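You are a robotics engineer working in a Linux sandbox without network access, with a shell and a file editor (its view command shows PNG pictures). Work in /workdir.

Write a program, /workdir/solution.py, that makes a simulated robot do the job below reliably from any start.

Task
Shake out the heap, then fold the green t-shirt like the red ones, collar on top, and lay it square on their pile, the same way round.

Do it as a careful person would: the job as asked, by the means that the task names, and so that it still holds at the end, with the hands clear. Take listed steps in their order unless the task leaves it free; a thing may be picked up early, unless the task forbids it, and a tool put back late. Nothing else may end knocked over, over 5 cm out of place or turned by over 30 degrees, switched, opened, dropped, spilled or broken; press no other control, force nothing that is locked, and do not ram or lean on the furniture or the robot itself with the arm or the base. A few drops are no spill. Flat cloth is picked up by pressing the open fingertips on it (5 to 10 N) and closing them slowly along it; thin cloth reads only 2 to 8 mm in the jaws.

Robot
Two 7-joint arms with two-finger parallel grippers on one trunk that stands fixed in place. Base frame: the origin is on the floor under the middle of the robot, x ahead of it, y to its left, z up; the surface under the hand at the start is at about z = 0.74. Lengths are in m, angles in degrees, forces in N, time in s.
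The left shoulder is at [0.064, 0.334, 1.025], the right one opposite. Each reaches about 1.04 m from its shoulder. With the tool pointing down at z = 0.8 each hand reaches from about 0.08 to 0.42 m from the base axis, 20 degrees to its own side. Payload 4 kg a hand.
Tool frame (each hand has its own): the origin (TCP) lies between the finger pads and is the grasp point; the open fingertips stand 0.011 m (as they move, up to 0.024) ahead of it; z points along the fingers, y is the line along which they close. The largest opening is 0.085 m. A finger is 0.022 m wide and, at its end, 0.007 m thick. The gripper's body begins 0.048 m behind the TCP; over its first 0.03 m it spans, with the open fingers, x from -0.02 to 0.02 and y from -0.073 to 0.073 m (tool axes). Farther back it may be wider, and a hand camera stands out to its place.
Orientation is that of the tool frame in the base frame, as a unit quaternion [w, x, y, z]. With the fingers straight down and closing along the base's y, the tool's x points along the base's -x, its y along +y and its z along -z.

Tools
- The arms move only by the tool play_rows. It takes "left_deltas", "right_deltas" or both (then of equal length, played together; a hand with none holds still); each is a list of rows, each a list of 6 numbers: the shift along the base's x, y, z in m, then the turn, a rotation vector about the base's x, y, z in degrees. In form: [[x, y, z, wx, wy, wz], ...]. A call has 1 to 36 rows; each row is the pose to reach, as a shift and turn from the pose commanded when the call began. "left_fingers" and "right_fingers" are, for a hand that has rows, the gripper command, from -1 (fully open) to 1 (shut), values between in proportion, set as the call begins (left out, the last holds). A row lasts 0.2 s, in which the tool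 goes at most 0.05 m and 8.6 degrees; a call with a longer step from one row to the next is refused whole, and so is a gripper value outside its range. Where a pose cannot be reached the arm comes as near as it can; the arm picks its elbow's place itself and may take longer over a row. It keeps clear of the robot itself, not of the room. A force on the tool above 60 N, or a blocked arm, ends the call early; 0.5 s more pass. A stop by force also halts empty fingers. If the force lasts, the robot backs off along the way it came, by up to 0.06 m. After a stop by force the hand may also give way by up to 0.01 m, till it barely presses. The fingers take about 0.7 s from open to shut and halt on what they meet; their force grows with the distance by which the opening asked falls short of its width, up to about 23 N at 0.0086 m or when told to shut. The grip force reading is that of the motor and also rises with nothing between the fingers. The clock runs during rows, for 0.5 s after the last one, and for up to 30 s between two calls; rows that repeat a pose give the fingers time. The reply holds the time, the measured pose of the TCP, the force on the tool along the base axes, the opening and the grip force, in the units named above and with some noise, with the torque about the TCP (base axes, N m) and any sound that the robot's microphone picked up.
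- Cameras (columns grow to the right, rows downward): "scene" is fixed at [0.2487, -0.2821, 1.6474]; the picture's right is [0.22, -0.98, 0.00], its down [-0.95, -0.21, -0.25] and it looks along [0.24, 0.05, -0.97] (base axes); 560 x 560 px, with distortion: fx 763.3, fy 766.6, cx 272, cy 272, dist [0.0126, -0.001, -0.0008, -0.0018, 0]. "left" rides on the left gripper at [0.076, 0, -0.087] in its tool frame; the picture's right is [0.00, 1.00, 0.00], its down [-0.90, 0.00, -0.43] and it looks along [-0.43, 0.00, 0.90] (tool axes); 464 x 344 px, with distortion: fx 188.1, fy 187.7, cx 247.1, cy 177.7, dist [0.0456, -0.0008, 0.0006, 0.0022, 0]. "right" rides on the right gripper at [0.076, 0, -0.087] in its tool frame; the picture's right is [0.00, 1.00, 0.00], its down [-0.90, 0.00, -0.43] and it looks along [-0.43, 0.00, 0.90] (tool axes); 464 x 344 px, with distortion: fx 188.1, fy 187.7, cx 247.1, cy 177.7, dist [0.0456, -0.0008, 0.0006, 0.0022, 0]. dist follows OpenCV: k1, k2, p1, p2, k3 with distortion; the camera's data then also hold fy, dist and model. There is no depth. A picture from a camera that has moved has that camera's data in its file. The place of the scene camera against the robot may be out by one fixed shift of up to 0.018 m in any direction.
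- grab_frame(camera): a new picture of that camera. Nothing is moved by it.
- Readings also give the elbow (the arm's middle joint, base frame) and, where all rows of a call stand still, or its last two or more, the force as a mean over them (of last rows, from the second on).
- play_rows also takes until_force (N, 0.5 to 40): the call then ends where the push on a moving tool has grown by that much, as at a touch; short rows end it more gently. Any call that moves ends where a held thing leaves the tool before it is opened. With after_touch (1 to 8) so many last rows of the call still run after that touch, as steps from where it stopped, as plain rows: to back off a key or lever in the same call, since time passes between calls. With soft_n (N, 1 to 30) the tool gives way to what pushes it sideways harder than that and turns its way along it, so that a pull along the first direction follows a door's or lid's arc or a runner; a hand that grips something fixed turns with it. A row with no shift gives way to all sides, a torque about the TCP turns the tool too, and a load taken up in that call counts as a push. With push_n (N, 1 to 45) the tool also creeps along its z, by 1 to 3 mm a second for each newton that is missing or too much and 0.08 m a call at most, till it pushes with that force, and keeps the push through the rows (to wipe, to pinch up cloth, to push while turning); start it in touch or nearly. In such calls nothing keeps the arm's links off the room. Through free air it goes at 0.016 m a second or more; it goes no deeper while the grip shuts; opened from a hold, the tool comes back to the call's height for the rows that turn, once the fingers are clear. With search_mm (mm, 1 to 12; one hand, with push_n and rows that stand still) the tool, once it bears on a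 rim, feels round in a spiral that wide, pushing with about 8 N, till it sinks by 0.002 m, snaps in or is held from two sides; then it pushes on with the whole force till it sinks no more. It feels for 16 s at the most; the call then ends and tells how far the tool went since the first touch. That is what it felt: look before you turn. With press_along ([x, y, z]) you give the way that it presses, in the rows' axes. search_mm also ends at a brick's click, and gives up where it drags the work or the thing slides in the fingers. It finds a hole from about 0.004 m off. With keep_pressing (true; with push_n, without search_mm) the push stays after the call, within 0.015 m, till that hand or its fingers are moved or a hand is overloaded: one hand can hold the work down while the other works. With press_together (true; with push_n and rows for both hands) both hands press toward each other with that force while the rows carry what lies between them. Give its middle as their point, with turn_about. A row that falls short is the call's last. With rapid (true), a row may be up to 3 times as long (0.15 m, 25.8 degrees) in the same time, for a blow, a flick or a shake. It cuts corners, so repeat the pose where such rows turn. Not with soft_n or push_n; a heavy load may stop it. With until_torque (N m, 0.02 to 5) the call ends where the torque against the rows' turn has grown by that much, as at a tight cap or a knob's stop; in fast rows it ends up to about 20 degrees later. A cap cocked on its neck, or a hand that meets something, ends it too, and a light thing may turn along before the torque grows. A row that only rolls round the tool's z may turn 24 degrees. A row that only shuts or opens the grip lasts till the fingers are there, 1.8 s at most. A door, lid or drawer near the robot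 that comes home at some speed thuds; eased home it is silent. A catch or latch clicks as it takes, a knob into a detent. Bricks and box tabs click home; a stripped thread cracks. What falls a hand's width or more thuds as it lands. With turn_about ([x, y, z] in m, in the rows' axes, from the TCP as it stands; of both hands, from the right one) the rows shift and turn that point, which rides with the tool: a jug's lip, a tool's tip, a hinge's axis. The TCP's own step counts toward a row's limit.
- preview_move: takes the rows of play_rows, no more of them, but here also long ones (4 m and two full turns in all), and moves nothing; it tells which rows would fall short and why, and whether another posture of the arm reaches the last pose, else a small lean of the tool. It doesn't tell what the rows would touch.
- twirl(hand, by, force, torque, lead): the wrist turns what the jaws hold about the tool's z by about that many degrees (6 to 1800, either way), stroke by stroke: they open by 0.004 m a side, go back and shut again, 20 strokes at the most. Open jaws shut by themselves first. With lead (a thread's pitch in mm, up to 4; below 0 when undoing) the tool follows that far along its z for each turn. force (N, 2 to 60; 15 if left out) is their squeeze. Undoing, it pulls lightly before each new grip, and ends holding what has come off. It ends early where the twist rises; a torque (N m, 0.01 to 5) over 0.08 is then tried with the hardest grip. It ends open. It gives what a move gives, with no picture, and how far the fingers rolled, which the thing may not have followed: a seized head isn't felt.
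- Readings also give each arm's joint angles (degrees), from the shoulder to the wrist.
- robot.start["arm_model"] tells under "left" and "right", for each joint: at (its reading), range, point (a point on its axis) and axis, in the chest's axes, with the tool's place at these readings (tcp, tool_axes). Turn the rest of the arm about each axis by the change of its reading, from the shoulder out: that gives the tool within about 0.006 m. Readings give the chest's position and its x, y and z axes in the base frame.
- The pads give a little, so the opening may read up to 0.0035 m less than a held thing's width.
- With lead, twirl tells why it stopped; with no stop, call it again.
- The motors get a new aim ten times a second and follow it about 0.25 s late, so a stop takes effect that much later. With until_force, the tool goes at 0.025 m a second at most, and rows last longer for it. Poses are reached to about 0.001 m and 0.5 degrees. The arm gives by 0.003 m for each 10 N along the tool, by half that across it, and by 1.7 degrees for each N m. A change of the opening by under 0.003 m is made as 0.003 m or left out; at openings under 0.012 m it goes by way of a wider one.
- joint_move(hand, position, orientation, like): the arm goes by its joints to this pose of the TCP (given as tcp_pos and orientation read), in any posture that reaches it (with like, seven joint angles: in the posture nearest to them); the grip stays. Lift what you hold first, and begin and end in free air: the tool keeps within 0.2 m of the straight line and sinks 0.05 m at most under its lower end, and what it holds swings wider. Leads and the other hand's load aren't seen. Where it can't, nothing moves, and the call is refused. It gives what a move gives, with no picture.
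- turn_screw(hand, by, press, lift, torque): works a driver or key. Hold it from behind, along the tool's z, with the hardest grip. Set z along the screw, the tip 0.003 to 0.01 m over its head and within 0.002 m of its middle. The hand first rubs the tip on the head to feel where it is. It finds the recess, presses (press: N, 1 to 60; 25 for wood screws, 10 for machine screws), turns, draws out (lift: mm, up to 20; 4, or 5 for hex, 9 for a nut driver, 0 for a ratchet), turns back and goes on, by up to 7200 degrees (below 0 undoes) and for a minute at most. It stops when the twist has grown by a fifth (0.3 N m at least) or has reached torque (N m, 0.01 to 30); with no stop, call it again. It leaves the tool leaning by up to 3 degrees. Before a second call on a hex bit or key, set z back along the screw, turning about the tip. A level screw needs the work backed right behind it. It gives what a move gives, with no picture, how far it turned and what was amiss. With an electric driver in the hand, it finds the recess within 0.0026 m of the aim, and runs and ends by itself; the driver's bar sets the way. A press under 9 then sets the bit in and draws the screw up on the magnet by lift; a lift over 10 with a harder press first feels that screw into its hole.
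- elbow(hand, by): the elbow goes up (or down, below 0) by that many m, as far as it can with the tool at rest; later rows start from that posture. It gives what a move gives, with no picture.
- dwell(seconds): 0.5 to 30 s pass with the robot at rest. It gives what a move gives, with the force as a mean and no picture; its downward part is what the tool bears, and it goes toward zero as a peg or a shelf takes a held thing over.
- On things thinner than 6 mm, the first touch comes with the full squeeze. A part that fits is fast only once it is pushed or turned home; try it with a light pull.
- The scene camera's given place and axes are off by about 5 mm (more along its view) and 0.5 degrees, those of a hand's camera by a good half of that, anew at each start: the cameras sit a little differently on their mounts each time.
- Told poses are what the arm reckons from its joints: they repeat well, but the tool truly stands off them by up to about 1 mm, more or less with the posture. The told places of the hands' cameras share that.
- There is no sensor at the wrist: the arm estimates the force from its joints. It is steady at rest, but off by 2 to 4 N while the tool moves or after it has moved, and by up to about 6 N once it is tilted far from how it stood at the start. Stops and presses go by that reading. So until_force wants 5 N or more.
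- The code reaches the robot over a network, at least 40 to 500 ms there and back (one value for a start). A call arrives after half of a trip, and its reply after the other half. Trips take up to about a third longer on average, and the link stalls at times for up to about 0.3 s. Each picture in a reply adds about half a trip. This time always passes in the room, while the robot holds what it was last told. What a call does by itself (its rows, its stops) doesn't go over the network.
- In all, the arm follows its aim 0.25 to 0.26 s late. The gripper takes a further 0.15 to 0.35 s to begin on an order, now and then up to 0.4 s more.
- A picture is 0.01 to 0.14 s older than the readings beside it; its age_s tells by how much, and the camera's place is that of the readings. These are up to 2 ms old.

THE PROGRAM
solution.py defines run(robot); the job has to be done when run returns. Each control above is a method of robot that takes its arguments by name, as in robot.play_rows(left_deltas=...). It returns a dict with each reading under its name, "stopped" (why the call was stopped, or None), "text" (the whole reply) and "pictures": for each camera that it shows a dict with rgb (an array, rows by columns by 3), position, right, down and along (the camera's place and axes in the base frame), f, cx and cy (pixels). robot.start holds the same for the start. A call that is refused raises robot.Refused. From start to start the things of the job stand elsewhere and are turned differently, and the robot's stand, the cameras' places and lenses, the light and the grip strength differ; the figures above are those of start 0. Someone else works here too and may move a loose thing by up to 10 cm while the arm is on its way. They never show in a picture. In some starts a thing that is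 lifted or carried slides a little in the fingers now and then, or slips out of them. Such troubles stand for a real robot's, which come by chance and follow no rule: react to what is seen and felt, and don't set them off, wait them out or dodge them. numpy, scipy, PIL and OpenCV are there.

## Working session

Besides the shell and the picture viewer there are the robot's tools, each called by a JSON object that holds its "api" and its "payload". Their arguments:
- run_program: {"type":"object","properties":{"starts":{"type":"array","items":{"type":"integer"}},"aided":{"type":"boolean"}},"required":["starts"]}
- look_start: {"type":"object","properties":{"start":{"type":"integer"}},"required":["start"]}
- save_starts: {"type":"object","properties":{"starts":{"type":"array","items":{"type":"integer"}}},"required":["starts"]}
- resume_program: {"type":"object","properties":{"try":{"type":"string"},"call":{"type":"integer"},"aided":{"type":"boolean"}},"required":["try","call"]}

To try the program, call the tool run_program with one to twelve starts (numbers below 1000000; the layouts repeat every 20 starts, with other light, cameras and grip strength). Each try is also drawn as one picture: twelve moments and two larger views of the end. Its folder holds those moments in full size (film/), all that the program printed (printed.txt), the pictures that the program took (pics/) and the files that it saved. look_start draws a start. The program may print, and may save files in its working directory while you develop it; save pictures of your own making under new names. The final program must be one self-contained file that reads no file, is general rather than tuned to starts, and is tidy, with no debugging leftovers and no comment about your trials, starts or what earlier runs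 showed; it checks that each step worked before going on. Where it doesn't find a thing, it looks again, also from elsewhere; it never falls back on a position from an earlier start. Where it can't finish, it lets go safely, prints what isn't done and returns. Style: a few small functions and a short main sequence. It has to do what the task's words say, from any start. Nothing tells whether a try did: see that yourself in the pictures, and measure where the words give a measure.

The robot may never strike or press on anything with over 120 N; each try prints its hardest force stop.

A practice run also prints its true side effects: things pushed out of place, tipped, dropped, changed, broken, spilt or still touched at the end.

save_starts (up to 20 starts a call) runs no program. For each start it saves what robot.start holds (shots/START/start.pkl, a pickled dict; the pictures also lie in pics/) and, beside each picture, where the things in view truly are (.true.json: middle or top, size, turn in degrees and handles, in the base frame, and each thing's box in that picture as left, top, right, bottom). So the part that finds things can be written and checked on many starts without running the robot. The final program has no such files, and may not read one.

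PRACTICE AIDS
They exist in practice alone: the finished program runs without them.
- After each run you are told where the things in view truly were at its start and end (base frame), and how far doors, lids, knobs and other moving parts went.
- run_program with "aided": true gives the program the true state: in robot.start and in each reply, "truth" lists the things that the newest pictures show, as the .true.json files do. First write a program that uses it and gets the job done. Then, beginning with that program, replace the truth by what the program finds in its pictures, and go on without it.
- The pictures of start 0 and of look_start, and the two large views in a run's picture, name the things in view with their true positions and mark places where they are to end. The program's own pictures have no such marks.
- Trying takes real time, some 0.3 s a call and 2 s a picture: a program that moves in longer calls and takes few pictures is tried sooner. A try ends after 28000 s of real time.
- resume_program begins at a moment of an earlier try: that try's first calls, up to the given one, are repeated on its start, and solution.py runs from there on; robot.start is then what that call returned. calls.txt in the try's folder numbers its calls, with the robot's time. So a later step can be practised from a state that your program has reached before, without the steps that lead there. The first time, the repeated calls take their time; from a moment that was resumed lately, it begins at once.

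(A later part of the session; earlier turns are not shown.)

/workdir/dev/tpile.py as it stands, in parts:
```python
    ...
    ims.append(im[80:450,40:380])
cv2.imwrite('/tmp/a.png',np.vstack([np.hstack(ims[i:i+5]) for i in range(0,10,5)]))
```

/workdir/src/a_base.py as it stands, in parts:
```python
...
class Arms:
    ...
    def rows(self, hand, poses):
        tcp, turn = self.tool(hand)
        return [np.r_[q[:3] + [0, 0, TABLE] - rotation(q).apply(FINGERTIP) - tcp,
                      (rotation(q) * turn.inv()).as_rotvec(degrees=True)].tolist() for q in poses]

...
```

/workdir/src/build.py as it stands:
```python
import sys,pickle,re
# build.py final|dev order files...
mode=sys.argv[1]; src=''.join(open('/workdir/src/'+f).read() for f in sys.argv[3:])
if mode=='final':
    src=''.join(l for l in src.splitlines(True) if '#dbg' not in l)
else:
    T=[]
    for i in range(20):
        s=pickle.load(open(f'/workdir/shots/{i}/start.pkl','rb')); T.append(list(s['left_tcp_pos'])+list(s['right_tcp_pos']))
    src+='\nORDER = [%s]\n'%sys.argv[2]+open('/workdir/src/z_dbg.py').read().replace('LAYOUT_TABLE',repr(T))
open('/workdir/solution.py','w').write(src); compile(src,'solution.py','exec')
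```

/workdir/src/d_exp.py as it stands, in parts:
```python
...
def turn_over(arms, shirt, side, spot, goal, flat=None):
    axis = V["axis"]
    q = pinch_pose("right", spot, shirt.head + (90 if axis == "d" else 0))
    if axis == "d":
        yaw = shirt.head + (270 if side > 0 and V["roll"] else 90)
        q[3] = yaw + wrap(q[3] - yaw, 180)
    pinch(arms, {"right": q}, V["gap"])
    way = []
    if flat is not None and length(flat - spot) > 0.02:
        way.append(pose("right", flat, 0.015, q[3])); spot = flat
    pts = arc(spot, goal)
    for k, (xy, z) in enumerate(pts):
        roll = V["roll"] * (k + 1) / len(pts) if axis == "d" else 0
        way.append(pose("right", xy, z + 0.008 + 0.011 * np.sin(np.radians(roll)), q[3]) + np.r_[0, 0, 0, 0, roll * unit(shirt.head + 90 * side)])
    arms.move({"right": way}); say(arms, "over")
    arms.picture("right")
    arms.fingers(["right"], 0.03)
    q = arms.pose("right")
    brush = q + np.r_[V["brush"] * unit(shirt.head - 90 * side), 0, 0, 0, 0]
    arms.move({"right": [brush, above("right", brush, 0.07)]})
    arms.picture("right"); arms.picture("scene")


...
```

```bash
cd /workdir/src; sed -i 's/np.r_\[0, 0, 0, 0, roll \* unit(shirt.head + 90 \* side)\]/np.r_[0, 0, 0, 0, roll * unit(shirt.head + (65 if side > 0 and xy[0] > 0.6 else 90 * side))]/' d_exp.py; python build.py dev 0,1,2,3,4,5,6,7,8,9,10,11 a_base.py b_see.py c_act.py d_exp.py; python /tmp/t2.py 1 | grep -v near
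```

```text
IK left 0.002 end 0.000 [ 0.63 -0.19  1.14] [43. 43.  3. 37. -3. 66. 18.] ['shake', 'hang', 'spread_by_sleeves', 'w']
IK right 0.003 end 0.000 [ 0.79 -0.49  1.15] [-10.  40.   6.  37.  -5.  71.  39.] ['shake', 'hang', 'spread_by_shoulders', 'run']
dry ok 157.85000000000005
```

{"api": "run_program", "payload": {"starts": [0,1,2,3,4,5,6,7,8,9,10,11], "aided": true}}

```text
start 0: the program ran to its end; ended at 218 s after 97 calls; force stops 0; side effects: none; picture: runs/010_start0/film.png
truly, at the start (base frame, m): green t-shirt middle [0.492, -0.402, 0.77], its own corners (two of the hem, then the upper outer ends) [[0.562, -0.394, 0.742], [0.507, -0.401, 0.741], [0.455, -0.301, 0.741], [0.551, -0.478, 0.741]], the middle of its top edge [0.405, -0.376, 0.744], 20% lying open; folded red t-shirt middle [0.497, -0.013, 0.771], turned -83.0 degrees; folded red t-shirt middle [0.509, -0.004, 0.75], turned -86.0 degrees
truly, at the end (base frame, m): green t-shirt middle [0.559, -0.486, 0.749], its own corners (two of the hem, then the upper outer ends) [[0.47, -0.546, 0.77], [0.685, -0.708, 0.761], [0.43, -0.624, 0.741], [0.61, -0.252, 0.759]], the middle of its top edge [0.445, -0.389, 0.742], 57% lying open; folded red t-shirt middle [0.497, -0.013, 0.771], turned -83.0 degrees; folded red t-shirt middle [0.509, -0.004, 0.75], turned -86.0 degrees; shirt basket middle [0.823, 0.018, 0.782], turned -97.0 degrees
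truly, parts that move: red mailer right inner wall turns from 90 (shut) to 0 (open) degrees: 0 at the start, 0 to 0 on the way, 0 at the end; red mailer right wall top turns from 90 (shut) to 0 (open) degrees: 0 at the start, 0 to 0 on the way, 0 at the end

start 1: the program ran to its end; ended at 234 s after 101 calls; force stops 0; side effects: none; picture: runs/010_start1/film.png
truly, at the start (base frame, m): green t-shirt middle [0.491, -0.403, 0.77], its own corners (two of the hem, then the upper outer ends) [[0.562, -0.395, 0.742], [0.507, -0.401, 0.741], [0.455, -0.301, 0.741], [0.551, -0.478, 0.741]], the middle of its top edge [0.405, -0.376, 0.744], 20% lying open; folded red t-shirt middle [0.429, 0.011, 0.771], turned -70.0 degrees; folded red t-shirt middle [0.437, 0.021, 0.75], turned -73.0 degrees; address label middle [0.408, 0.26, 0.815], turned -90.0 degrees; label feeder middle [0.451, 0.26, 0.777], turned -90.0 degrees
truly, at the end (base frame, m): green t-shirt middle [0.623, -0.491, 0.758], its own corners (two of the hem, then the upper outer ends) [[0.585, -0.384, 0.742], [0.58, -0.297, 0.742], [0.638, -0.364, 0.776], [0.684, -0.574, 0.741]], the middle of its top edge [0.721, -0.592, 0.754], 35% lying open; shirt basket middle [0.814, 0.003, 0.782], turned -80.0 degrees; folded red t-shirt middle [0.429, 0.011, 0.771], turned -70.0 degrees; folded red t-shirt middle [0.437, 0.021, 0.75], turned -73.0 degrees
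truly, parts that move: red mailer right inner wall turns from 90 (shut) to 0 (open) degrees: 0 at the start, 0 to 0 on the way, 0 at the end; red mailer right wall top turns from 90 (shut) to 0 (open) degrees: 0 at the start, 0 to 0 on the way, 0 at the end

start 2: the program crashed; ended at 203 s after 104 calls; force stops 0; side effects: shirt is still touched; picture: runs/010_start2/film.png
truly, at the start (base frame, m): green t-shirt middle [0.559, -0.327, 0.77], its own corners (two of the hem, then the upper outer ends) [[0.488, -0.335, 0.742], [0.543, -0.329, 0.741], [0.595, -0.429, 0.741], [0.499, -0.252, 0.741]], the middle of its top edge [0.645, -0.354, 0.744], 20% lying open; folded red t-shirt middle [0.489, 0.053, 0.771], turned -90.0 degrees; folded red t-shirt middle [0.499, 0.055, 0.75], turned -93.0 degrees; address label middle [0.458, 0.31, 0.815], turned -90.0 degrees; label feeder middle [0.501, 0.31, 0.777], turned -90.0 degrees; shirt basket middle [0.844, 0.08, 0.782], turned -83.0 degrees
truly, at the end (base frame, m): green t-shirt middle [0.5, -0.483, 0.757], its own corners (two of the hem, then the upper outer ends) [[0.667, -0.363, 0.747], [0.586, -0.591, 0.742], [0.412, -0.483, 0.756], [0.481, -0.55, 0.764]], the middle of its top edge [0.357, -0.557, 0.742], 36% lying open; folded red t-shirt middle [0.489, 0.053, 0.771], turned -90.0 degrees; folded red t-shirt middle [0.499, 0.055, 0.75], turned -93.0 degrees
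Traceback (most recent call last):
  File "solution.py", line 605, in run
    pinch(arms, pair(strip, d, 0.065, 0.003))
    ~~~~~^^^^^^^^^^^^^^^^^^^^^^^^^^^^^^^^^^^^
  File "solution.py", line 398, in pinch
    check_hold(arms, poses)
    ~~~~~~~~~~^^^^^^^^^^^^^
  File "solution.py", line 403, in check_hold
    raise Mishap("the cloth is not in the fingers")
<run_path>.Mishap: the cloth is not in the fingers

start 3: the program crashed; ended at 159 s after 66 calls; force stops 0; side effects: none; picture: runs/010_start3/film.png
truly, at the start (base frame, m): green t-shirt middle [0.491, -0.303, 0.77], its own corners (two of the hem, then the upper outer ends) [[0.562, -0.295, 0.742], [0.507, -0.301, 0.741], [0.455, -0.201, 0.741], [0.551, -0.378, 0.741]], the middle of its top edge [0.405, -0.276, 0.744], 20% lying open; folded red t-shirt middle [0.46, 0.074, 0.771], turned -97.0 degrees; folded red t-shirt middle [0.47, 0.071, 0.75], turned -99.0 degrees
truly, at the end (base frame, m): green t-shirt middle [0.389, -0.56, 0.763], its own corners (two of the hem, then the upper outer ends) [[0.374, -0.41, 0.77], [0.421, -0.649, 0.798], [0.45, -0.701, 0.741], [0.286, -0.392, 0.742]], the middle of its top edge [0.365, -0.57, 0.742], 22% lying open
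Traceback (most recent call last):
  File "solution.py", line 576, in run
    elif shirt.match.mean() > 0.3 and hem > 0.4: spread_by_hem(arms, shirt, face_up)
                                                 ~~~~~~~~~~~~~^^^^^^^^^^^^^^^^^^^^^^
  File "solution.py", line 517, in spread_by_hem
    hang(arms, BOARD.place([0.0, 0]), BOARD.head, 0.42, 0.265)
    ~~~~^^^^^^^^^^^^^^^^^^^^^^^^^^^^^^^^^^^^^^^^^^^^^^^^^^^^^^
  File "solution.py", line 439, in hang
    carry(arms, [(line.origin, line.head, 0.1),
    ~~~~~^^^^^^^^^^^^^^^^^^^^^^^^^^^^^^^^^^^^^^
  File "solution.py", line 432, in carry
    arms.move(ways, speed)
    ~~~~~~~~~^^^^^^^^^^^^^
  File "solution.py", line 147, in move
    raise Mishap(stopped or "an arm fell short")
<run_path>.Mishap: an arm fell short

During handling of the above exception, another exception occurred:

Traceback (most recent call last):
  File "solution.py", line 580, in run
    note("MISHAP", e); say(arms, "mishap"); let_go(arms, HANDS)
                                            ~~~~~~^^^^^^^^^^^^^
  File "solution.py", line 408, in let_go
    arms.move({h: [above(h, arms.pose(h), 0.08)] for h in hands})
    ~~~~~~~~~^^^^^^^^^^^^^^^^^^^^^^^^^^^^^^^^^^^^^^^^^^^^^^^^^^^^
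  File "solution.py", line 147, in move
    raise Mishap(stopped or "an arm fell short")
<run_path>.Mishap: an arm fell short

start 4: the program ran to its end; ended at 209 s after 90 calls; force stops 0; side effects: none; picture: runs/010_start4/film.png
truly, at the start (base frame, m): green t-shirt middle [0.609, -0.427, 0.77], its own corners (two of the hem, then the upper outer ends) [[0.538, -0.435, 0.742], [0.593, -0.429, 0.741], [0.645, -0.529, 0.741], [0.549, -0.352, 0.741]], the middle of its top edge [0.695, -0.454, 0.744], 20% lying open; folded red t-shirt middle [0.58, -0.047, 0.771], turned -62.0 degrees; folded red t-shirt middle [0.586, -0.043, 0.75], turned -64.0 degrees; address label middle [0.508, 0.21, 0.815], turned -90.0 degrees; label feeder middle [0.551, 0.21, 0.777], turned -90.0 degrees
truly, at the end (base frame, m): green t-shirt middle [0.583, -0.508, 0.747], its own corners (two of the hem, then the upper outer ends) [[0.42, -0.385, 0.742], [0.433, -0.669, 0.742], [0.682, -0.661, 0.769], [0.614, -0.26, 0.749]], the middle of its top edge [0.563, -0.512, 0.749], 63% lying open; folded red t-shirt middle [0.58, -0.047, 0.771], turned -62.0 degrees; folded red t-shirt middle [0.586, -0.043, 0.75], turned -64.0 degrees; shirt basket middle [0.915, -0.016, 0.782], turned -84.0 degrees
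truly, parts that move: red mailer right inner wall turns from 90 (shut) to 0 (open) degrees: 0 at the start, 0 to 0 on the way, 0 at the end; red mailer right wall top turns from 90 (shut) to 0 (open) degrees: 0 at the start, 0 to 0 on the way, 0 at the end; red mailer right front ear turns from 90 (shut) to 0 (open) degrees: -0 at the start, -0 to -0 on the way, -0 at the end; red mailer right outer wall turns from 90 (shut) to 0 (open) degrees: -0 at the start, -0 to -0 on the way, -0 at the end

start 5: the program ran to its end; ended at 199 s after 81 calls; force stops 0; side effects: none; picture: runs/010_start5/film.png
truly, at the start (base frame, m): green t-shirt middle [0.559, -0.277, 0.77], its own corners (two of the hem, then the upper outer ends) [[0.488, -0.285, 0.742], [0.543, -0.279, 0.741], [0.595, -0.379, 0.741], [0.499, -0.202, 0.741]], the middle of its top edge [0.645, -0.304, 0.744], 20% lying open; folded red t-shirt middle [0.485, 0.101, 0.771], turned -75.0 degrees; folded red t-shirt middle [0.495, 0.113, 0.75], turned -78.0 degrees; address label middle [0.458, 0.36, 0.815], turned -90.0 degrees
truly, at the end (base frame, m): green t-shirt middle [0.543, -0.479, 0.746], its own corners (two of the hem, then the upper outer ends) [[0.676, -0.242, 0.757], [0.801, -0.515, 0.742], [0.531, -0.668, 0.741], [0.398, -0.349, 0.747]], the middle of its top edge [0.369, -0.555, 0.744], 86% lying open; shirt basket middle [0.846, 0.075, 0.782], turned -80.0 degrees; folded red t-shirt middle [0.485, 0.101, 0.771], turned -75.0 degrees; folded red t-shirt middle [0.495, 0.113, 0.75], turned -78.0 degrees

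start 6: the program crashed; ended at 216 s after 101 calls; force stops 0; side effects: shirt is still touched; picture: runs/010_start6/film.png
truly, at the start (base frame, m): green t-shirt middle [0.609, -0.277, 0.77], its own corners (two of the hem, then the upper outer ends) [[0.538, -0.285, 0.742], [0.593, -0.279, 0.741], [0.645, -0.379, 0.741], [0.549, -0.202, 0.741]], the middle of its top edge [0.695, -0.304, 0.744], 20% lying open; folded red t-shirt middle [0.493, 0.029, 0.771], turned -65.0 degrees; folded red t-shirt middle [0.5, 0.035, 0.75], turned -68.0 degrees
truly, at the end (base frame, m): green t-shirt middle [0.53, -0.496, 0.761], its own corners (two of the hem, then the upper outer ends) [[0.676, -0.342, 0.742], [0.652, -0.579, 0.754], [0.457, -0.509, 0.769], [0.507, -0.564, 0.776]], the middle of its top edge [0.46, -0.541, 0.745], 34% lying open; folded red t-shirt middle [0.493, 0.029, 0.771], turned -65.0 degrees; folded red t-shirt middle [0.5, 0.035, 0.75], turned -68.0 degrees
Traceback (most recent call last):
  File "solution.py", line 605, in run
    pinch(arms, pair(strip, d, 0.065, 0.003))
    ~~~~~^^^^^^^^^^^^^^^^^^^^^^^^^^^^^^^^^^^^
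  File "solution.py", line 398, in pinch
    check_hold(arms, poses)
    ~~~~~~~~~~^^^^^^^^^^^^^
  File "solution.py", line 403, in check_hold
    raise Mishap("the cloth is not in the fingers")
<run_path>.Mishap: the cloth is not in the fingers

start 7: the program ran to its end; ended at 207 s after 92 calls; force stops 0; side effects: none; picture: runs/010_start7/film.png
truly, at the start (base frame, m): green t-shirt middle [0.491, -0.403, 0.77], its own corners (two of the hem, then the upper outer ends) [[0.562, -0.395, 0.742], [0.507, -0.401, 0.741], [0.455, -0.301, 0.741], [0.551, -0.478, 0.741]], the middle of its top edge [0.405, -0.376, 0.744], 20% lying open; folded red t-shirt middle [0.408, 0.059, 0.771], turned -96.0 degrees; address label middle [0.408, 0.26, 0.815], turned -90.0 degrees; label feeder middle [0.451, 0.26, 0.777], turned -90.0 degrees
truly, at the end (base frame, m): green t-shirt middle [0.591, -0.499, 0.75], its own corners (two of the hem, then the upper outer ends) [[0.639, -0.436, 0.741], [0.718, -0.653, 0.762], [0.419, -0.645, 0.741], [0.617, -0.248, 0.755]], the middle of its top edge [0.472, -0.395, 0.745], 58% lying open; shirt basket middle [0.819, 0.006, 0.782], turned -99.0 degrees; folded red t-shirt middle [0.408, 0.059, 0.771], turned -96.0 degrees; folded red t-shirt middle [0.418, 0.056, 0.75], turned -98.0 degrees
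truly, parts that move: red mailer right inner wall turns from 90 (shut) to 0 (open) degrees: 0 at the start, 0 to 0 on the way, 0 at the end; red mailer right wall top turns from 90 (shut) to 0 (open) degrees: 0 at the start, 0 to 0 on the way, 0 at the end

start 8: the program ran to its end; ended at 196 s after 90 calls; force stops 0; side effects: none; picture: runs/010_start8/film.png
truly, at the start (base frame, m): green t-shirt middle [0.492, -0.302, 0.77], its own corners (two of the hem, then the upper outer ends) [[0.562, -0.294, 0.742], [0.507, -0.301, 0.741], [0.455, -0.201, 0.741], [0.551, -0.378, 0.741]], the middle of its top edge [0.405, -0.276, 0.744], 20% lying open; folded red t-shirt middle [0.435, 0.06, 0.771], turned -100.0 degrees; folded red t-shirt middle [0.445, 0.057, 0.75], turned -102.0 degrees; address label middle [0.408, 0.36, 0.815], turned -90.0 degrees
truly, at the end (base frame, m): green t-shirt middle [0.579, -0.451, 0.751], its own corners (two of the hem, then the upper outer ends) [[0.533, -0.364, 0.748], [0.608, -0.282, 0.746], [0.413, -0.356, 0.748], [0.708, -0.677, 0.753]], the middle of its top edge [0.481, -0.586, 0.742], 56% lying open; folded red t-shirt middle [0.435, 0.06, 0.771], turned -100.0 degrees; folded red t-shirt middle [0.445, 0.057, 0.75], turned -102.0 degrees; shirt basket middle [0.796, 0.092, 0.782], turned -76.0 degrees

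start 9: the program ran to its end; ended at 190 s after 70 calls; force stops 0; side effects: none; picture: runs/010_start9/film.png
truly, at the start (base frame, m): green t-shirt middle [0.509, -0.377, 0.77], its own corners (two of the hem, then the upper outer ends) [[0.438, -0.385, 0.742], [0.493, -0.379, 0.741], [0.545, -0.479, 0.741], [0.449, -0.302, 0.741]], the middle of its top edge [0.595, -0.404, 0.744], 20% lying open; folded red t-shirt middle [0.377, -0.014, 0.771], turned -65.0 degrees; folded red t-shirt middle [0.385, -0.008, 0.75], turned -68.0 degrees; shirt basket middle [0.801, -0.035, 0.782], turned -76.0 degrees; label feeder middle [0.451, 0.26, 0.777], turned -90.0 degrees
truly, at the end (base frame, m): green t-shirt middle [0.473, -0.431, 0.752], its own corners (two of the hem, then the upper outer ends) [[0.341, -0.339, 0.757], [0.624, -0.324, 0.751], [0.616, -0.401, 0.741], [0.318, -0.597, 0.753]], the middle of its top edge [0.457, -0.468, 0.742], 51% lying open; folded red t-shirt middle [0.377, -0.014, 0.771], turned -65.0 degrees; folded red t-shirt middle [0.385, -0.008, 0.75], turned -68.0 degrees; shirt basket middle [0.806, -0.032, 0.782], turned -75.0 degrees
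truly, parts that move: red mailer right inner wall turns from 90 (shut) to 0 (open) degrees: 0 at the start, 0 to 0 on the way, 0 at the end; red mailer right wall top turns from 90 (shut) to 0 (open) degrees: 0 at the start, 0 to 0 on the way, 0 at the end

start 10: the program ran to its end; ended at 215 s after 83 calls; force stops 0; side effects: none; picture: runs/010_start10/film.png
truly, at the start (base frame, m): green t-shirt middle [0.509, -0.377, 0.77], its own corners (two of the hem, then the upper outer ends) [[0.438, -0.385, 0.742], [0.493, -0.379, 0.741], [0.545, -0.479, 0.741], [0.449, -0.302, 0.741]], the middle of its top edge [0.595, -0.404, 0.744], 20% lying open; folded red t-shirt middle [0.465, -0.105, 0.771], turned -99.0 degrees; folded red t-shirt middle [0.475, -0.108, 0.75], turned -102.0 degrees; address label middle [0.408, 0.26, 0.815], turned -90.0 degrees; label feeder middle [0.451, 0.26, 0.777], turned -90.0 degrees
truly, at the end (base frame, m): green t-shirt middle [0.499, -0.589, 0.758], its own corners (two of the hem, then the upper outer ends) [[0.392, -0.512, 0.747], [0.476, -0.47, 0.742], [0.454, -0.432, 0.771], [0.515, -0.764, 0.787]], the middle of its top edge [0.501, -0.654, 0.79], 33% lying open; label feeder middle [0.451, 0.26, 0.777], turned -90.0 degrees; folded red t-shirt middle [0.465, -0.105, 0.771], turned -99.0 degrees; folded red t-shirt middle [0.475, -0.108, 0.75], turned -102.0 degrees
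truly, parts that move: red mailer right inner wall turns from 90 (shut) to 0 (open) degrees: 0 at the start, 0 to 0 on the way, 0 at the end; red mailer right wall top turns from 90 (shut) to 0 (open) degrees: 0 at the start, 0 to 0 on the way, 0 at the end

start 11: the program crashed; ended at 222 s after 113 calls; force stops 0; side effects: shirt is still touched; picture: runs/010_start11/film.png
truly, at the start (base frame, m): green t-shirt middle [0.492, -0.402, 0.77], its own corners (two of the hem, then the upper outer ends) [[0.562, -0.394, 0.742], [0.507, -0.401, 0.741], [0.455, -0.301, 0.741], [0.551, -0.478, 0.741]], the middle of its top edge [0.405, -0.376, 0.744], 20% lying open; folded red t-shirt middle [0.419, -0.084, 0.771], turned -69.0 degrees; folded red t-shirt middle [0.427, -0.076, 0.75], turned -72.0 degrees; address label middle [0.408, 0.26, 0.815], turned -90.0 degrees; label feeder middle [0.451, 0.26, 0.777], turned -90.0 degrees; shirt basket middle [0.83, 0.048, 0.782], turned -91.0 degrees
truly, at the end (base frame, m): green t-shirt middle [0.49, -0.463, 0.756], its own corners (two of the hem, then the upper outer ends) [[0.657, -0.353, 0.749], [0.608, -0.562, 0.75], [0.414, -0.474, 0.763], [0.466, -0.52, 0.768]], the middle of its top edge [0.338, -0.529, 0.743], 34% lying open; folded red t-shirt middle [0.419, -0.084, 0.771], turned -69.0 degrees; folded red t-shirt middle [0.427, -0.076, 0.75], turned -72.0 degrees; shirt basket middle [0.83, 0.048, 0.782], turned -91.0 degrees
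truly, parts that move: red mailer right inner wall turns from 90 (shut) to 0 (open) degrees: 0 at the start, 0 to 0 on the way, 0 at the end; red mailer right wall top turns from 90 (shut) to 0 (open) degrees: 0 at the start, 0 to 0 on the way, 0 at the end
Traceback (most recent call last):
  File "solution.py", line 605, in run
    pinch(arms, pair(strip, d, 0.065, 0.003))
    ~~~~~^^^^^^^^^^^^^^^^^^^^^^^^^^^^^^^^^^^^
  File "solution.py", line 398, in pinch
    check_hold(arms, poses)
    ~~~~~~~~~~^^^^^^^^^^^^^
  File "solution.py", line 403, in check_hold
    raise Mishap("the cloth is not in the fingers")
<run_path>.Mishap: the cloth is not in the fingers
```

```bash
cd /workdir; for d in $(ls -d runs/010_* | sort -t t -k3 -n); do echo == $d; grep "^fit\|^strip\|^bundle\|MISHAP\|^end\|  move" $d/log.txt | cut -c1-150; done
```

```text
== runs/010_start0
fit 0.16 out 0.01 hem 0.00 top 0.00 up False [ 0.312 -0.428] 55.769529192429026 0.025328
strip 0.22360062787515636
  move ['right'] speed 1.0 miss 0.007 None [[27.7, -14.4, 17.0, 99.4, 8.2, 59.8, -100.5]] 
strip 0.34696059475992225
strip 0.35061019648021297
strip 0.38853366261590266
  move ['left', 'right'] speed 1.0 miss 0.010 None [[72.9, 45.9, 36.8, 40.1, -29.9, 79.4, 36.9], [-22.2, 32.6, 44.5, 61.7, -22.5, 93.3, 14.8]] 
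fit 0.34 out 0.05 hem 0.00 top 0.38 up False [ 0.604 -0.273] 303.42654354958006 0.04946
  move ['left', 'right'] speed 1.0 miss 0.008 stopped in row 17 (left hand): the held thing left the tool; the commanded pose is now the measured one 
MISHAP stopped in row 17 (left hand): the held thing left the tool; the commanded pose is now the measured one
fit 0.16 out 0.02 hem 0.00 top 0.11 up False [ 0.989 -0.653] 210.24435110320513 0.026535999999999997
  move ['right'] speed 1.0 miss 0.007 None [[10.5, -13.0, 5.4, 98.7, 1.0, 59.7, -13.0]] 
strip 0.3644181911353058
strip 0.4319501041338446
  move ['left', 'right'] speed 1.0 miss 0.008 None [[74.5, 46.2, 44.3, 40.4, -35.0, 83.9, 39.3], [-24.4, 35.8, 47.1, 57.3, -25.8, 95.8, 8.3]] 
== runs/010_start1
fit 0.16 out 0.03 hem 0.00 top 0.00 up False [ 0.32  -0.416] 52.81147383572389 0.025764
strip 0.43667185130210573
  move ['left', 'right'] speed 1.0 miss 0.007 None [[73.0, 44.9, 38.8, 41.3, -30.7, 82.2, 38.8], [-24.6, 36.4, 47.8, 56.5, -26.2, 96.4, -16.1]] 
fit 0.49 out 0.02 hem 0.67 top 0.00 up False [ 0.816 -0.451] 183.67498109717494 0.084172
  move ['left', 'right'] speed 1.0 miss 0.009 None [[67.2, 47.3, 37.8, 40.8, -39.0, 48.9, 37.2], [-5.4, 9.6, 41.6, 76.9, -6.5, 93.7, 30.5]] 
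fit 0.27 out 0.07 hem 0.15 top 0.00 up False [ 0.496 -0.716] 93.57132873877855 0.073724
strip 0.37520152982025706
strip 0.3611925349562864
strip 0.3833993944902503
strip 0.3798055909749234
fit 0.25 out 0.05 hem 0.00 top 0.50 up False [ 0.419 -0.516] 355.68986211908555 0.05722
strip 0.391550404654422
  move ['left', 'right'] speed 1.0 miss 0.009 None [[73.8, 46.1, 39.3, 40.2, -32.0, 80.1, 38.1], [-18.7, 34.9, 53.3, 61.2, -27.3, 95.2, -31.5]] 
== runs/010_start2
fit 0.16 out 0.01 hem 0.00 top 0.01 up False [ 0.731 -0.295] 236.97867491536633 0.026196
strip 0.43663296141643654
  move ['left', 'right'] speed 1.0 miss 0.008 None [[72.9, 44.8, 37.6, 41.2, -29.7, 82.3, 14.2], [-28.6, 34.5, 37.3, 56.2, -20.0, 94.7, -18.5]] 
fit 0.45 out 0.01 hem 0.00 top 0.92 up False [ 0.456 -0.615] 46.74127122910188 0.09490799999999999
  move ['left', 'right'] speed 1.0 miss 0.007 None [[52.7, 44.2, 34.1, 37.7, -29.7, 68.4, 23.3], [-8.7, 43.9, 30.0, 38.8, -27.0, 64.5, -35.4]] 
fit 0.51 out 0.01 hem 0.62 top 0.00 up False [ 0.325 -0.556] 23.63081356659307 0.10596799999999999
  move ['left', 'right'] speed 1.0 miss 0.009 None [[87.8, 42.8, 44.4, 41.6, -40.6, 61.8, 27.6], [-38.0, 19.7, 13.4, 59.2, -4.7, 93.9, 45.2]] 
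fit 0.64 out 0.00 hem 0.50 top 0.93 up False [ 0.367 -0.581] 27.838126258307074 0.1253
MISHAP the cloth is not in the fingers
MISHAP the cloth is not in the fingers
  move ['right'] speed 1.0 miss 0.009 None [[-21.0, 65.7, -6.7, 35.6, -4.9, 68.1, 46.2]] 
MISHAP the cloth is not in the fingers
strip [ 0.53  -0.501] 27.66073799133301 [0.387 0.187]
== runs/010_start3
fit 0.15 out 0.01 hem 0.00 top 0.00 up False [ 0.318 -0.346] 58.94487409384902 0.026275999999999997
strip 0.40231389128838724
  move ['left', 'right'] speed 1.0 miss 0.009 None [[75.5, 47.4, 47.6, 39.7, -38.4, 82.7, 29.8], [-40.9, 30.3, 7.7, 58.8, -3.7, 91.3, 147.2]] 
fit 0.47 out 0.02 hem 0.49 top 0.00 up False [ 0.824 -0.463] 178.87627550821014 0.087868
  move ['left', 'right'] speed 1.0 miss 0.008 None [[69.9, 48.9, 47.7, 40.3, -48.0, 51.7, 37.9], [12.3, 14.8, 69.8, 77.0, -14.5, 95.8, 39.2]] 
fit 0.34 out 0.01 hem 0.34 top 0.00 up False [ 0.529 -0.726] 97.09970079302941 0.06962399999999999
  move ['left', 'right'] speed 1.0 miss 0.008 None [[59.7, 48.2, 61.7, 39.8, -54.5, 73.6, -77.7], [-9.1, 43.9, 28.6, 38.2, -25.8, 64.3, 140.9]] 
fit 0.35 out 0.06 hem 0.00 top 0.79 up False [ 0.608 -0.522] 177.47750377866242 0.06766799999999999
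  move ['left', 'right'] speed 1.0 miss 0.008 None [[31.4, 45.9, -35.1, 36.7, 30.7, 67.7, 17.4], [1.3, 51.0, 70.9, 39.4, -63.2, 74.0, -23.0]] 
fit 0.51 out 0.01 hem 0.82 top 0.00 up False [ 0.316 -0.563] 20.99466597420086 0.09920799999999999
  move ['left', 'right'] speed 1.0 miss 0.051 None [[61.6, 42.8, -24.4, 40.6, 21.4, 58.6, 0.8], [-7.6, 30.6, 69.4, 60.1, -32.1, 98.9, 60.3]] .6, 69.4,
MISHAP an arm fell short
  move ['left', 'right'] speed 1.0 miss 0.073 None [[61.8, 42.4, -24.3, 40.4, 21.5, 58.5, 0.7], [-6.4, 27.1, 69.9, 57.4, -30.9, 99.3, 58.7]] .4, -30.9
== runs/010_start4
fit 0.16 out 0.02 hem 0.00 top 0.02 up False [ 0.784 -0.414] 233.5099310838415 0.026912
strip 0.45972844715968086
  move ['left', 'right'] speed 1.0 miss 0.007 None [[74.0, 45.8, 44.1, 40.2, -34.4, 86.2, 26.5], [-33.1, 34.9, 30.1, 53.8, -16.6, 94.7, -22.0]] 
fit 0.45 out 0.01 hem 0.00 top 0.94 up False [ 0.466 -0.63 ] 48.92275108818883 0.087132
  move ['left', 'right'] speed 1.0 miss 0.007 None [[54.8, 44.0, 39.2, 39.7, -33.9, 67.9, 33.5], [-10.7, 43.6, 24.0, 38.1, -21.3, 64.1, -32.5]] 
fit 0.50 out 0.01 hem 0.72 top 0.00 up False [ 0.326 -0.566] 25.880134782371833 0.10266
  move ['left', 'right'] speed 1.0 miss 0.008 None [[87.7, 43.3, 44.7, 40.7, -40.2, 62.5, 30.5], [-38.5, 20.0, 12.6, 58.2, -4.7, 94.7, 43.5]] 
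fit 0.62 out 0.00 hem 0.31 top 0.94 up False [ 0.37  -0.572] 26.16514102271279 0.124248
  move ['left', 'right'] speed 1.0 miss 0.097 stopped in row 11 (left hand): the held thing left the tool; the commanded pose is now the measured one 
MISHAP stopped in row 11 (left hand): the held thing left the tool; the commanded pose is now the measured one
fit 0.19 out 0.01 hem 0.00 top 0.35 up False [ 0.868 -0.64 ] 213.1651347829706 0.033684
  move ['right'] speed 1.0 miss 0.006 None [[21.7, -13.6, 13.2, 98.4, 4.9, 60.7, -82.3]] 
strip 0.35888925933102134
strip 0.4008721919674279
== runs/010_start5
fit 0.17 out 0.01 hem 0.00 top 0.00 up False [ 0.233 -0.376] 364.97381581868075 0.027788
strip 0.32795754823467127
strip 0.4070963596475179
  move ['left', 'right'] speed 1.0 miss 0.007 None [[74.0, 46.1, 41.0, 40.1, -32.9, 81.4, 36.5], [-21.8, 35.0, 49.2, 59.7, -25.9, 95.3, -13.0]] 
fit 0.42 out 0.01 hem 0.00 top 0.93 up False [ 0.487 -0.654] 51.50002792898516 0.084948
fit 0.50 out 0.01 hem 0.96 top 0.00 up False [ 0.325 -0.591] 26.986640010669475 0.105172
  move ['left', 'right'] speed 1.0 miss 0.007 None [[57.0, 48.2, -57.9, 38.6, 53.7, 64.9, -6.0], [-29.8, 20.5, 27.3, 59.2, -10.4, 94.7, 50.0]] 
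fit 0.60 out 0.00 hem 0.37 top 0.91 up False [ 0.369 -0.579] 27.05302506597582 0.12233999999999999
  move ['left', 'right'] speed 1.0 miss 0.009 None [[27.9, 49.3, -53.8, 36.5, 48.2, 70.8, 24.8], [-13.3, 43.4, 15.2, 37.0, -14.6, 64.5, -42.2]] 
  move ['left', 'right'] speed 1.0 miss 0.007 None [[55.7, 74.5, -47.3, 36.6, 48.2, 74.6, 0.8], [-34.4, 55.1, 12.3, 70.1, -12.4, 56.3, -17.6]] 
  move ['left', 'right'] speed 1.0 miss 0.011 None [[55.8, 67.2, -44.5, 37.9, 43.1, 77.7, 1.5], [-33.2, 47.9, 14.0, 69.2, -10.6, 61.7, -18.8]] 
fit 0.44 out 0.01 hem 0.92 top 0.00 up False [ 0.306 -0.655] 29.95085310358451 0.09068
  move ['left', 'right'] speed 1.0 miss 0.007 None [[59.0, 45.7, -46.3, 38.8, 42.3, 62.1, 4.5], [-44.0, 19.4, 2.7, 59.1, -0.6, 93.5, 40.6]] 
== runs/010_start6
fit 0.17 out 0.01 hem 0.00 top 0.00 up False [ 0.554 -0.611] 92.08978404803126 0.028376
strip 0.449110389797582
  move ['left'] speed 2.2 miss 0.008 None [[64.5, 64.8, 41.0, 37.9, -45.6, 71.0, 32.5]] 
  move ['left'] speed 1.0 miss 0.007 None [[64.9, 65.6, 40.9, 38.7, -45.4, 70.4, 32.6]] 
fit 0.51 out 0.01 hem 0.00 top 0.93 up False [ 0.452 -0.624] 46.85421887590798 0.095944
fit 0.50 out 0.01 hem 0.95 top 0.00 up False [ 0.323 -0.558] 26.757265136890503 0.095944
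fit 0.63 out 0.00 hem 0.56 top 0.92 up False [ 0.376 -0.585] 29.061426367896654 0.12368799999999999
MISHAP the cloth is not in the fingers
MISHAP the cloth is not in the fingers
MISHAP the cloth is not in the fingers
MISHAP the cloth is not in the fingers
strip [ 0.572 -0.51 ] 36.5853157043457 [0.378 0.186]
== runs/010_start7
fit 0.16 out 0.02 hem 0.00 top 0.00 up False [ 0.321 -0.424] 54.378713071483865 0.026636
strip 0.3838660422081265
strip 0.3341546521267156
strip 0.37580965614357964
strip 0.354179780445727
fit 0.25 out 0.07 hem 0.00 top 0.62 up False [ 0.451 -0.67 ] 28.70578251894872 0.054495999999999996
  move ['right'] speed 1.0 miss 0.007 None [[57.0, -18.4, 34.3, 99.6, 21.9, 63.0, -114.8]] 
strip 0.38074115618800825
strip 0.2736647352557785
strip 0.4070699428445501
  move ['left', 'right'] speed 1.0 miss 0.007 None [[76.1, 47.1, 48.0, 40.2, -38.1, 82.8, 16.0], [112.9, -34.3, 138.7, 59.5, 22.0, 92.9, -62.7]] 
== runs/010_start8
fit 0.16 out 0.03 hem 0.00 top 0.00 up False [ 0.325 -0.35 ] 59.94449587240871 0.02716
  move ['right'] speed 1.0 miss 0.007 None [[-0.6, -12.6, -2.6, 98.2, -2.7, 60.2, 94.7]] 
strip 0.43903686454389856
  move ['left', 'right'] speed 1.0 miss 0.007 None [[74.2, 45.2, 41.9, 41.7, -32.7, 82.6, 28.7], [-37.5, 32.7, 17.8, 55.8, -9.4, 92.5, 136.0]] 
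fit 0.31 out 0.03 hem 0.00 top 0.76 up False [ 0.512 -0.638] 51.69302286308115 0.069628
strip 0.3531265151964621
strip 0.311600611665607
strip 0.3465583066530233
strip 0.361667573237191
fit 0.26 out 0.03 hem 0.00 top 0.59 up False [ 0.576 -0.535] 200.4466679886093 0.062051999999999996
  move ['right'] speed 1.0 miss 0.007 None [[31.3, -14.5, 18.9, 99.0, 9.9, 60.7, -50.0]] 
strip 0.41568485856391535
  move ['left', 'right'] speed 1.0 miss 0.008 None [[74.0, 46.0, 41.9, 40.4, -33.7, 82.3, 22.3], [-25.0, 34.2, 43.0, 58.7, -22.8, 94.5, 20.1]] 
== runs/010_start9
fit 0.16 out 0.02 hem 0.00 top 0.01 up False [ 0.681 -0.353] 234.64064947810203 0.026032
strip 0.18100533272383734
strip 0.4082240488666084
  move ['left', 'right'] speed 1.0 miss 0.009 None [[75.4, 46.6, 45.6, 40.7, -37.0, 82.1, 40.6], [-23.9, 34.0, 44.0, 59.3, -23.0, 94.3, -14.0]] 
fit 0.41 out 0.01 hem 0.00 top 0.89 up True [ 0.493 -0.662] 51.10661141433008 0.084632
  move ['left', 'right'] speed 1.0 miss 0.009 None [[30.0, 47.5, -44.0, 36.3, 39.5, 69.9, 2.1], [-10.2, 43.2, 25.1, 39.7, -22.6, 63.1, -24.3]] 
fit 0.50 out 0.01 hem 0.86 top 0.00 up False [ 0.315 -0.587] 24.464775767576644 0.096216
  move ['left', 'right'] speed 1.0 miss 0.006 None [[60.0, 45.2, -43.4, 38.5, 39.8, 61.7, -4.7], [-37.1, 19.8, 15.2, 58.4, -5.8, 94.7, 45.2]] 
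fit 0.64 out 0.01 hem 0.74 top 0.90 up True [ 0.369 -0.571] 26.624496130108977 0.12656399999999998
  move ['left', 'right'] speed 1.0 miss 0.008 None [[43.4, 50.6, -43.7, 37.8, 46.2, 51.2, 78.7], [-21.5, 9.1, 22.0, 76.3, -3.8, 93.5, -32.7]] 
== runs/010_start10
fit 0.16 out 0.02 hem 0.00 top 0.01 up False [ 0.684 -0.349] 235.99284807013356 0.027492
strip 0.44298735209418016
  move ['left', 'right'] speed 1.0 miss 0.008 None [[72.7, 46.0, 39.8, 38.8, -31.5, 85.2, 29.5], [-30.6, 34.5, 33.6, 55.6, -18.1, 94.5, -27.6]] 
fit 0.40 out 0.08 hem 0.70 top 0.00 up False [ 0.835 -0.42 ] 190.76919590297072 0.08249999999999999
MISHAP the cloth is not in the fingers
fit 0.27 out 0.03 hem 0.28 top 0.00 up False [ 0.51  -0.717] 95.17239044760237 0.069468
strip 0.3667311392086674
strip 0.33615479030131173
strip 0.36631467799171824
strip 0.3244823490699535
== runs/010_start11
fit 0.16 out 0.02 hem 0.00 top 0.00 up False [ 0.319 -0.421] 54.11184646376947 0.026416
strip 0.39543807977709283
  move ['left', 'right'] speed 1.0 miss 0.009 None [[75.5, 46.4, 44.8, 41.6, -36.0, 79.9, 37.7], [-22.0, 34.1, 46.5, 60.2, -23.9, 94.6, -19.2]] 
fit 0.48 out 0.02 hem 0.37 top 0.00 up False [ 0.812 -0.451] 183.62758458663058 0.08462399999999999
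  move ['left', 'right'] speed 1.0 miss 0.008 None [[56.7, 46.3, 49.8, 38.6, -43.9, 71.0, 38.8], [-10.6, 43.7, 23.6, 38.3, -21.4, 63.9, -6.2]] 
fit 0.52 out 0.01 hem 0.94 top 0.00 up False [ 0.302 -0.584] 25.570132604714317 0.09927599999999999
  move ['left', 'right'] speed 1.0 miss 0.010 None [[89.1, 43.4, 48.3, 42.4, -43.5, 62.1, 33.7], [-35.7, 19.8, 16.9, 59.0, -6.1, 94.1, 44.5]] 
fit 0.67 out 0.01 hem 0.67 top 0.91 up False [ 0.361 -0.572] 26.36185986888062 0.129224
  move ['left', 'right'] speed 1.0 miss 0.009 None [[57.5, 50.1, 48.9, 39.9, -50.5, 52.6, 86.2], [-9.6, 40.7, 7.7, 37.2, -6.2, 70.8, 39.5]] 
fit 0.63 out 0.03 hem 0.84 top 0.78 up False [ 0.347 -0.564] 26.18627873369356 0.13312
MISHAP the cloth is not in the fingers
MISHAP the cloth is not in the fingers
MISHAP the cloth is not in the fingers
MISHAP the cloth is not in the fingers
strip [ 0.518 -0.49 ] 28.39301681518555 [0.396 0.191]
```

```bash
cd /workdir; cat > dev/tv.py <<'E'
import sys,cv2,numpy as np,glob,os,re
# tv.py scale run starts(comma) [filters]; keeps the last of consecutive survey pictures
sc=float(sys.argv[1]); rows=[]; E=lambda k,v:int(os.environ.get(k,v))
for n in sys.argv[3].split(','):
    d='/workdir/runs/%s_start%s'%(sys.argv[2],n); fs=sorted(glob.glob(d+'/v[0-9]*.png'))
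    L=[l for l in open(d+'/log.txt') if not l.startswith('   truth') and not l.startswith('  move')]
    drop={a.split()[1] for a,b in zip(L,L[1:]) if a.startswith('view') and b.startswith('view') and a.split()[1][4:]==b.split()[1][4:]}
    fs=[f for f in fs if os.path.basename(f) not in drop and (len(sys.argv)<5 or any(k in os.path.basename(f) for k in sys.argv[4:]))]
    fs=fs[E('FROM',0):E('TO',99)]; ims=[]
    for f in fs:
        m=cv2.imread(f)[E('R0',120):E('R1',430),E('C0',285):E('C1',605)]; m=cv2.resize(m,None,fx=sc,fy=sc,interpolation=cv2.INTER_AREA if sc<1 else cv2.INTER_CUBIC)
        cv2.putText(m,n+' '+os.path.basename(f)[:-4],(3,14),0,0.45,(255,0,0),1); ims.append(m)
    if ims: rows.append(ims)
cols=E('COLS',0)
if cols:
    a=sum(rows,[]); rows=[a[i:i+cols] for i in range(0,len(a),cols)]
n=max(map(len,rows)); cv2.imwrite('/tmp/a.png',np.vstack([np.hstack(r+[np.zeros_like(r[0])]*(n-len(r))) for r in rows]))
E
FROM=1 python dev/tv.py 0.95 010 2,6,11,5,4 survey
```

```text
(no output)
```

View /tmp/a.png

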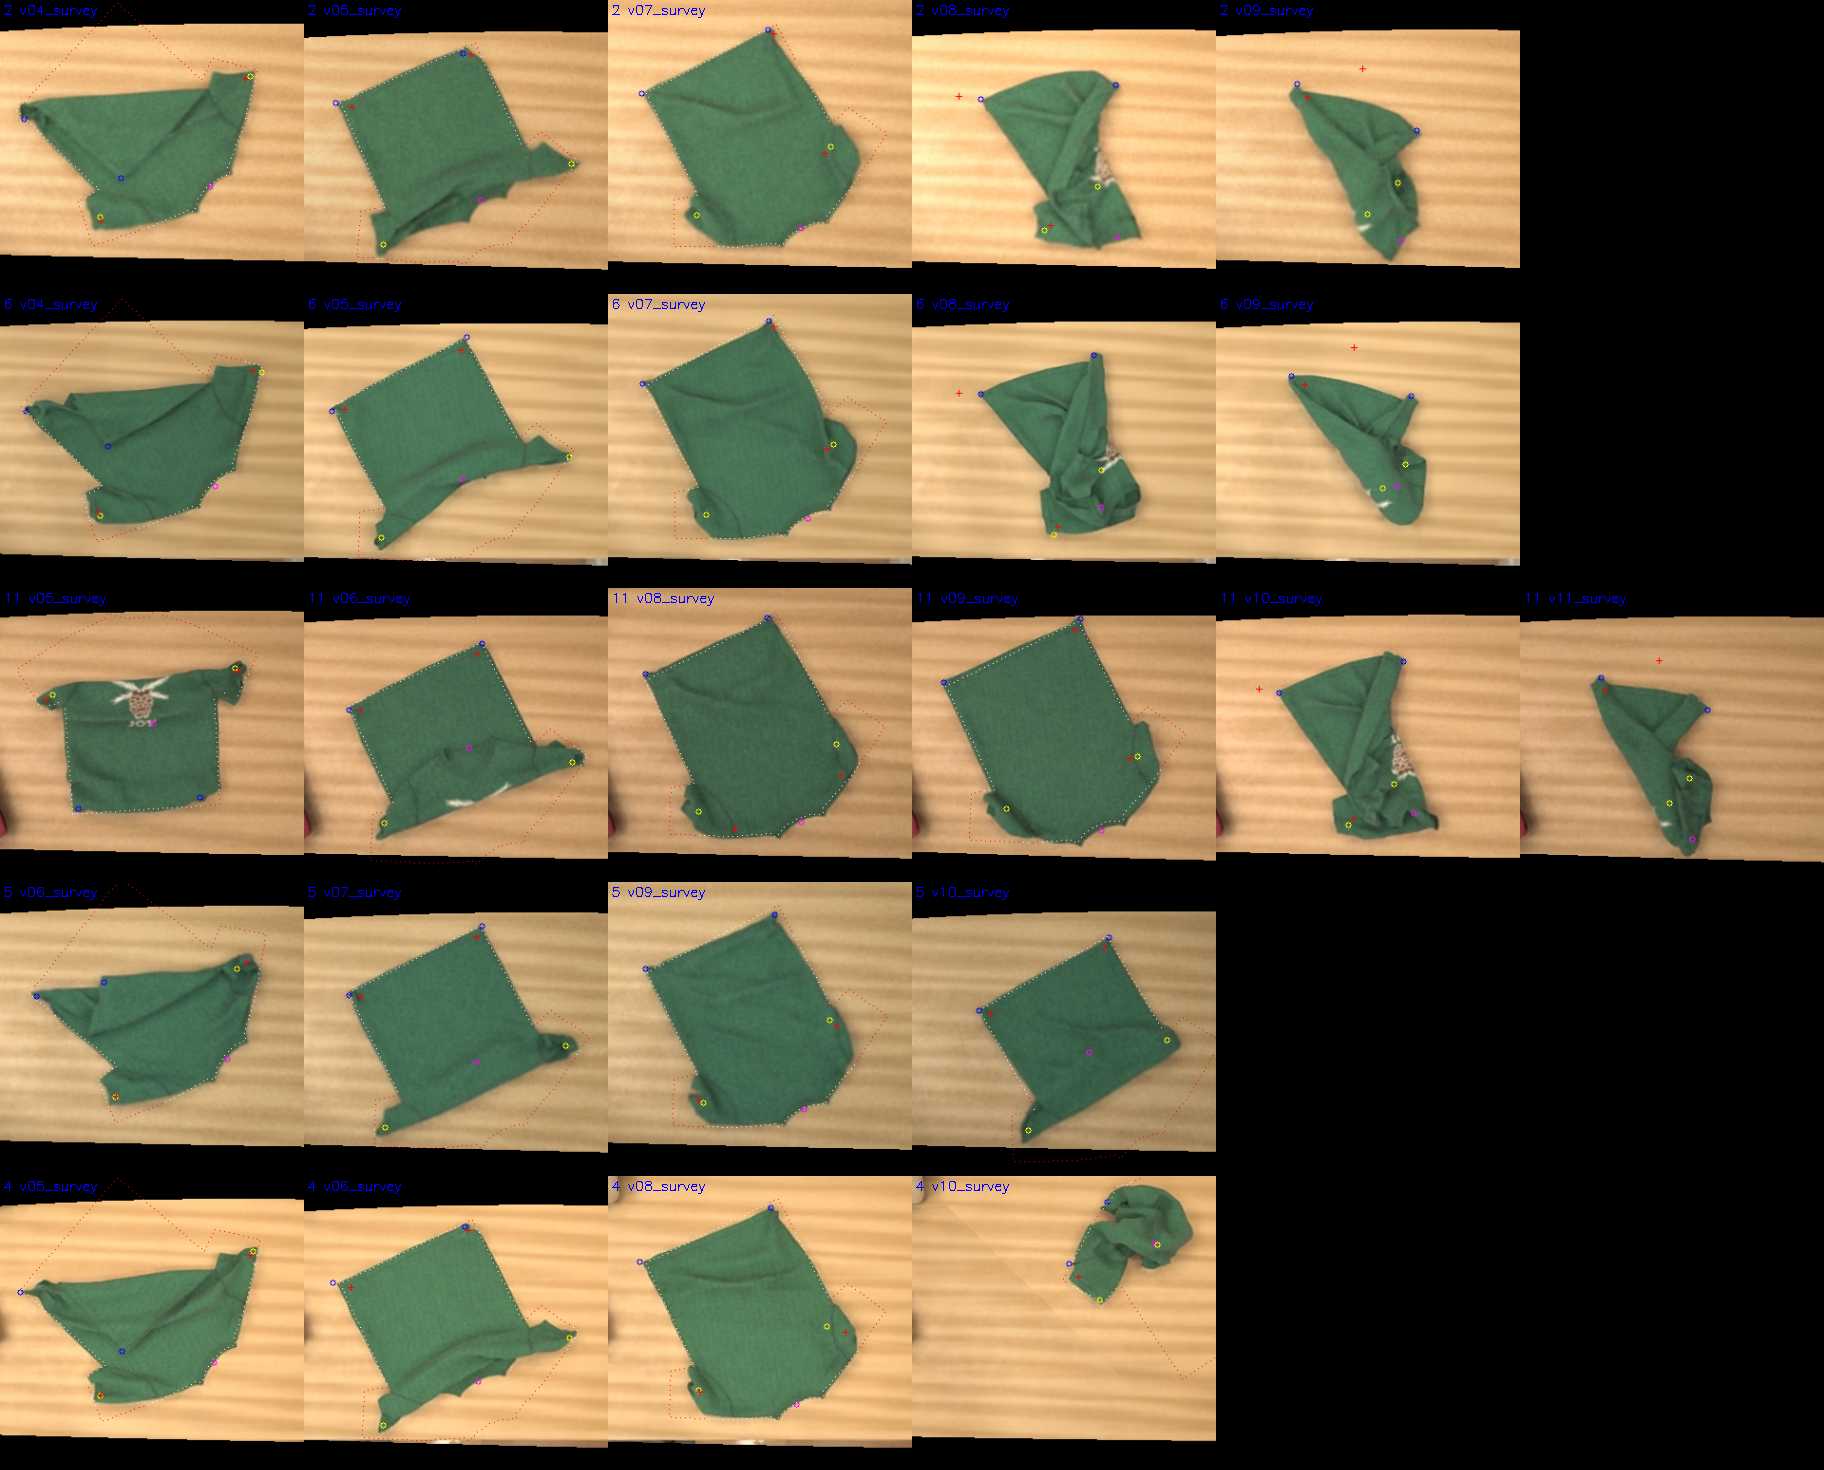

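```bash
cd /workdir; TO=9 R0=170 R1=420 python dev/tv.py 0.66 010 0,1,3,7,8,9,10 survey strip
```

```text
(no output)
```

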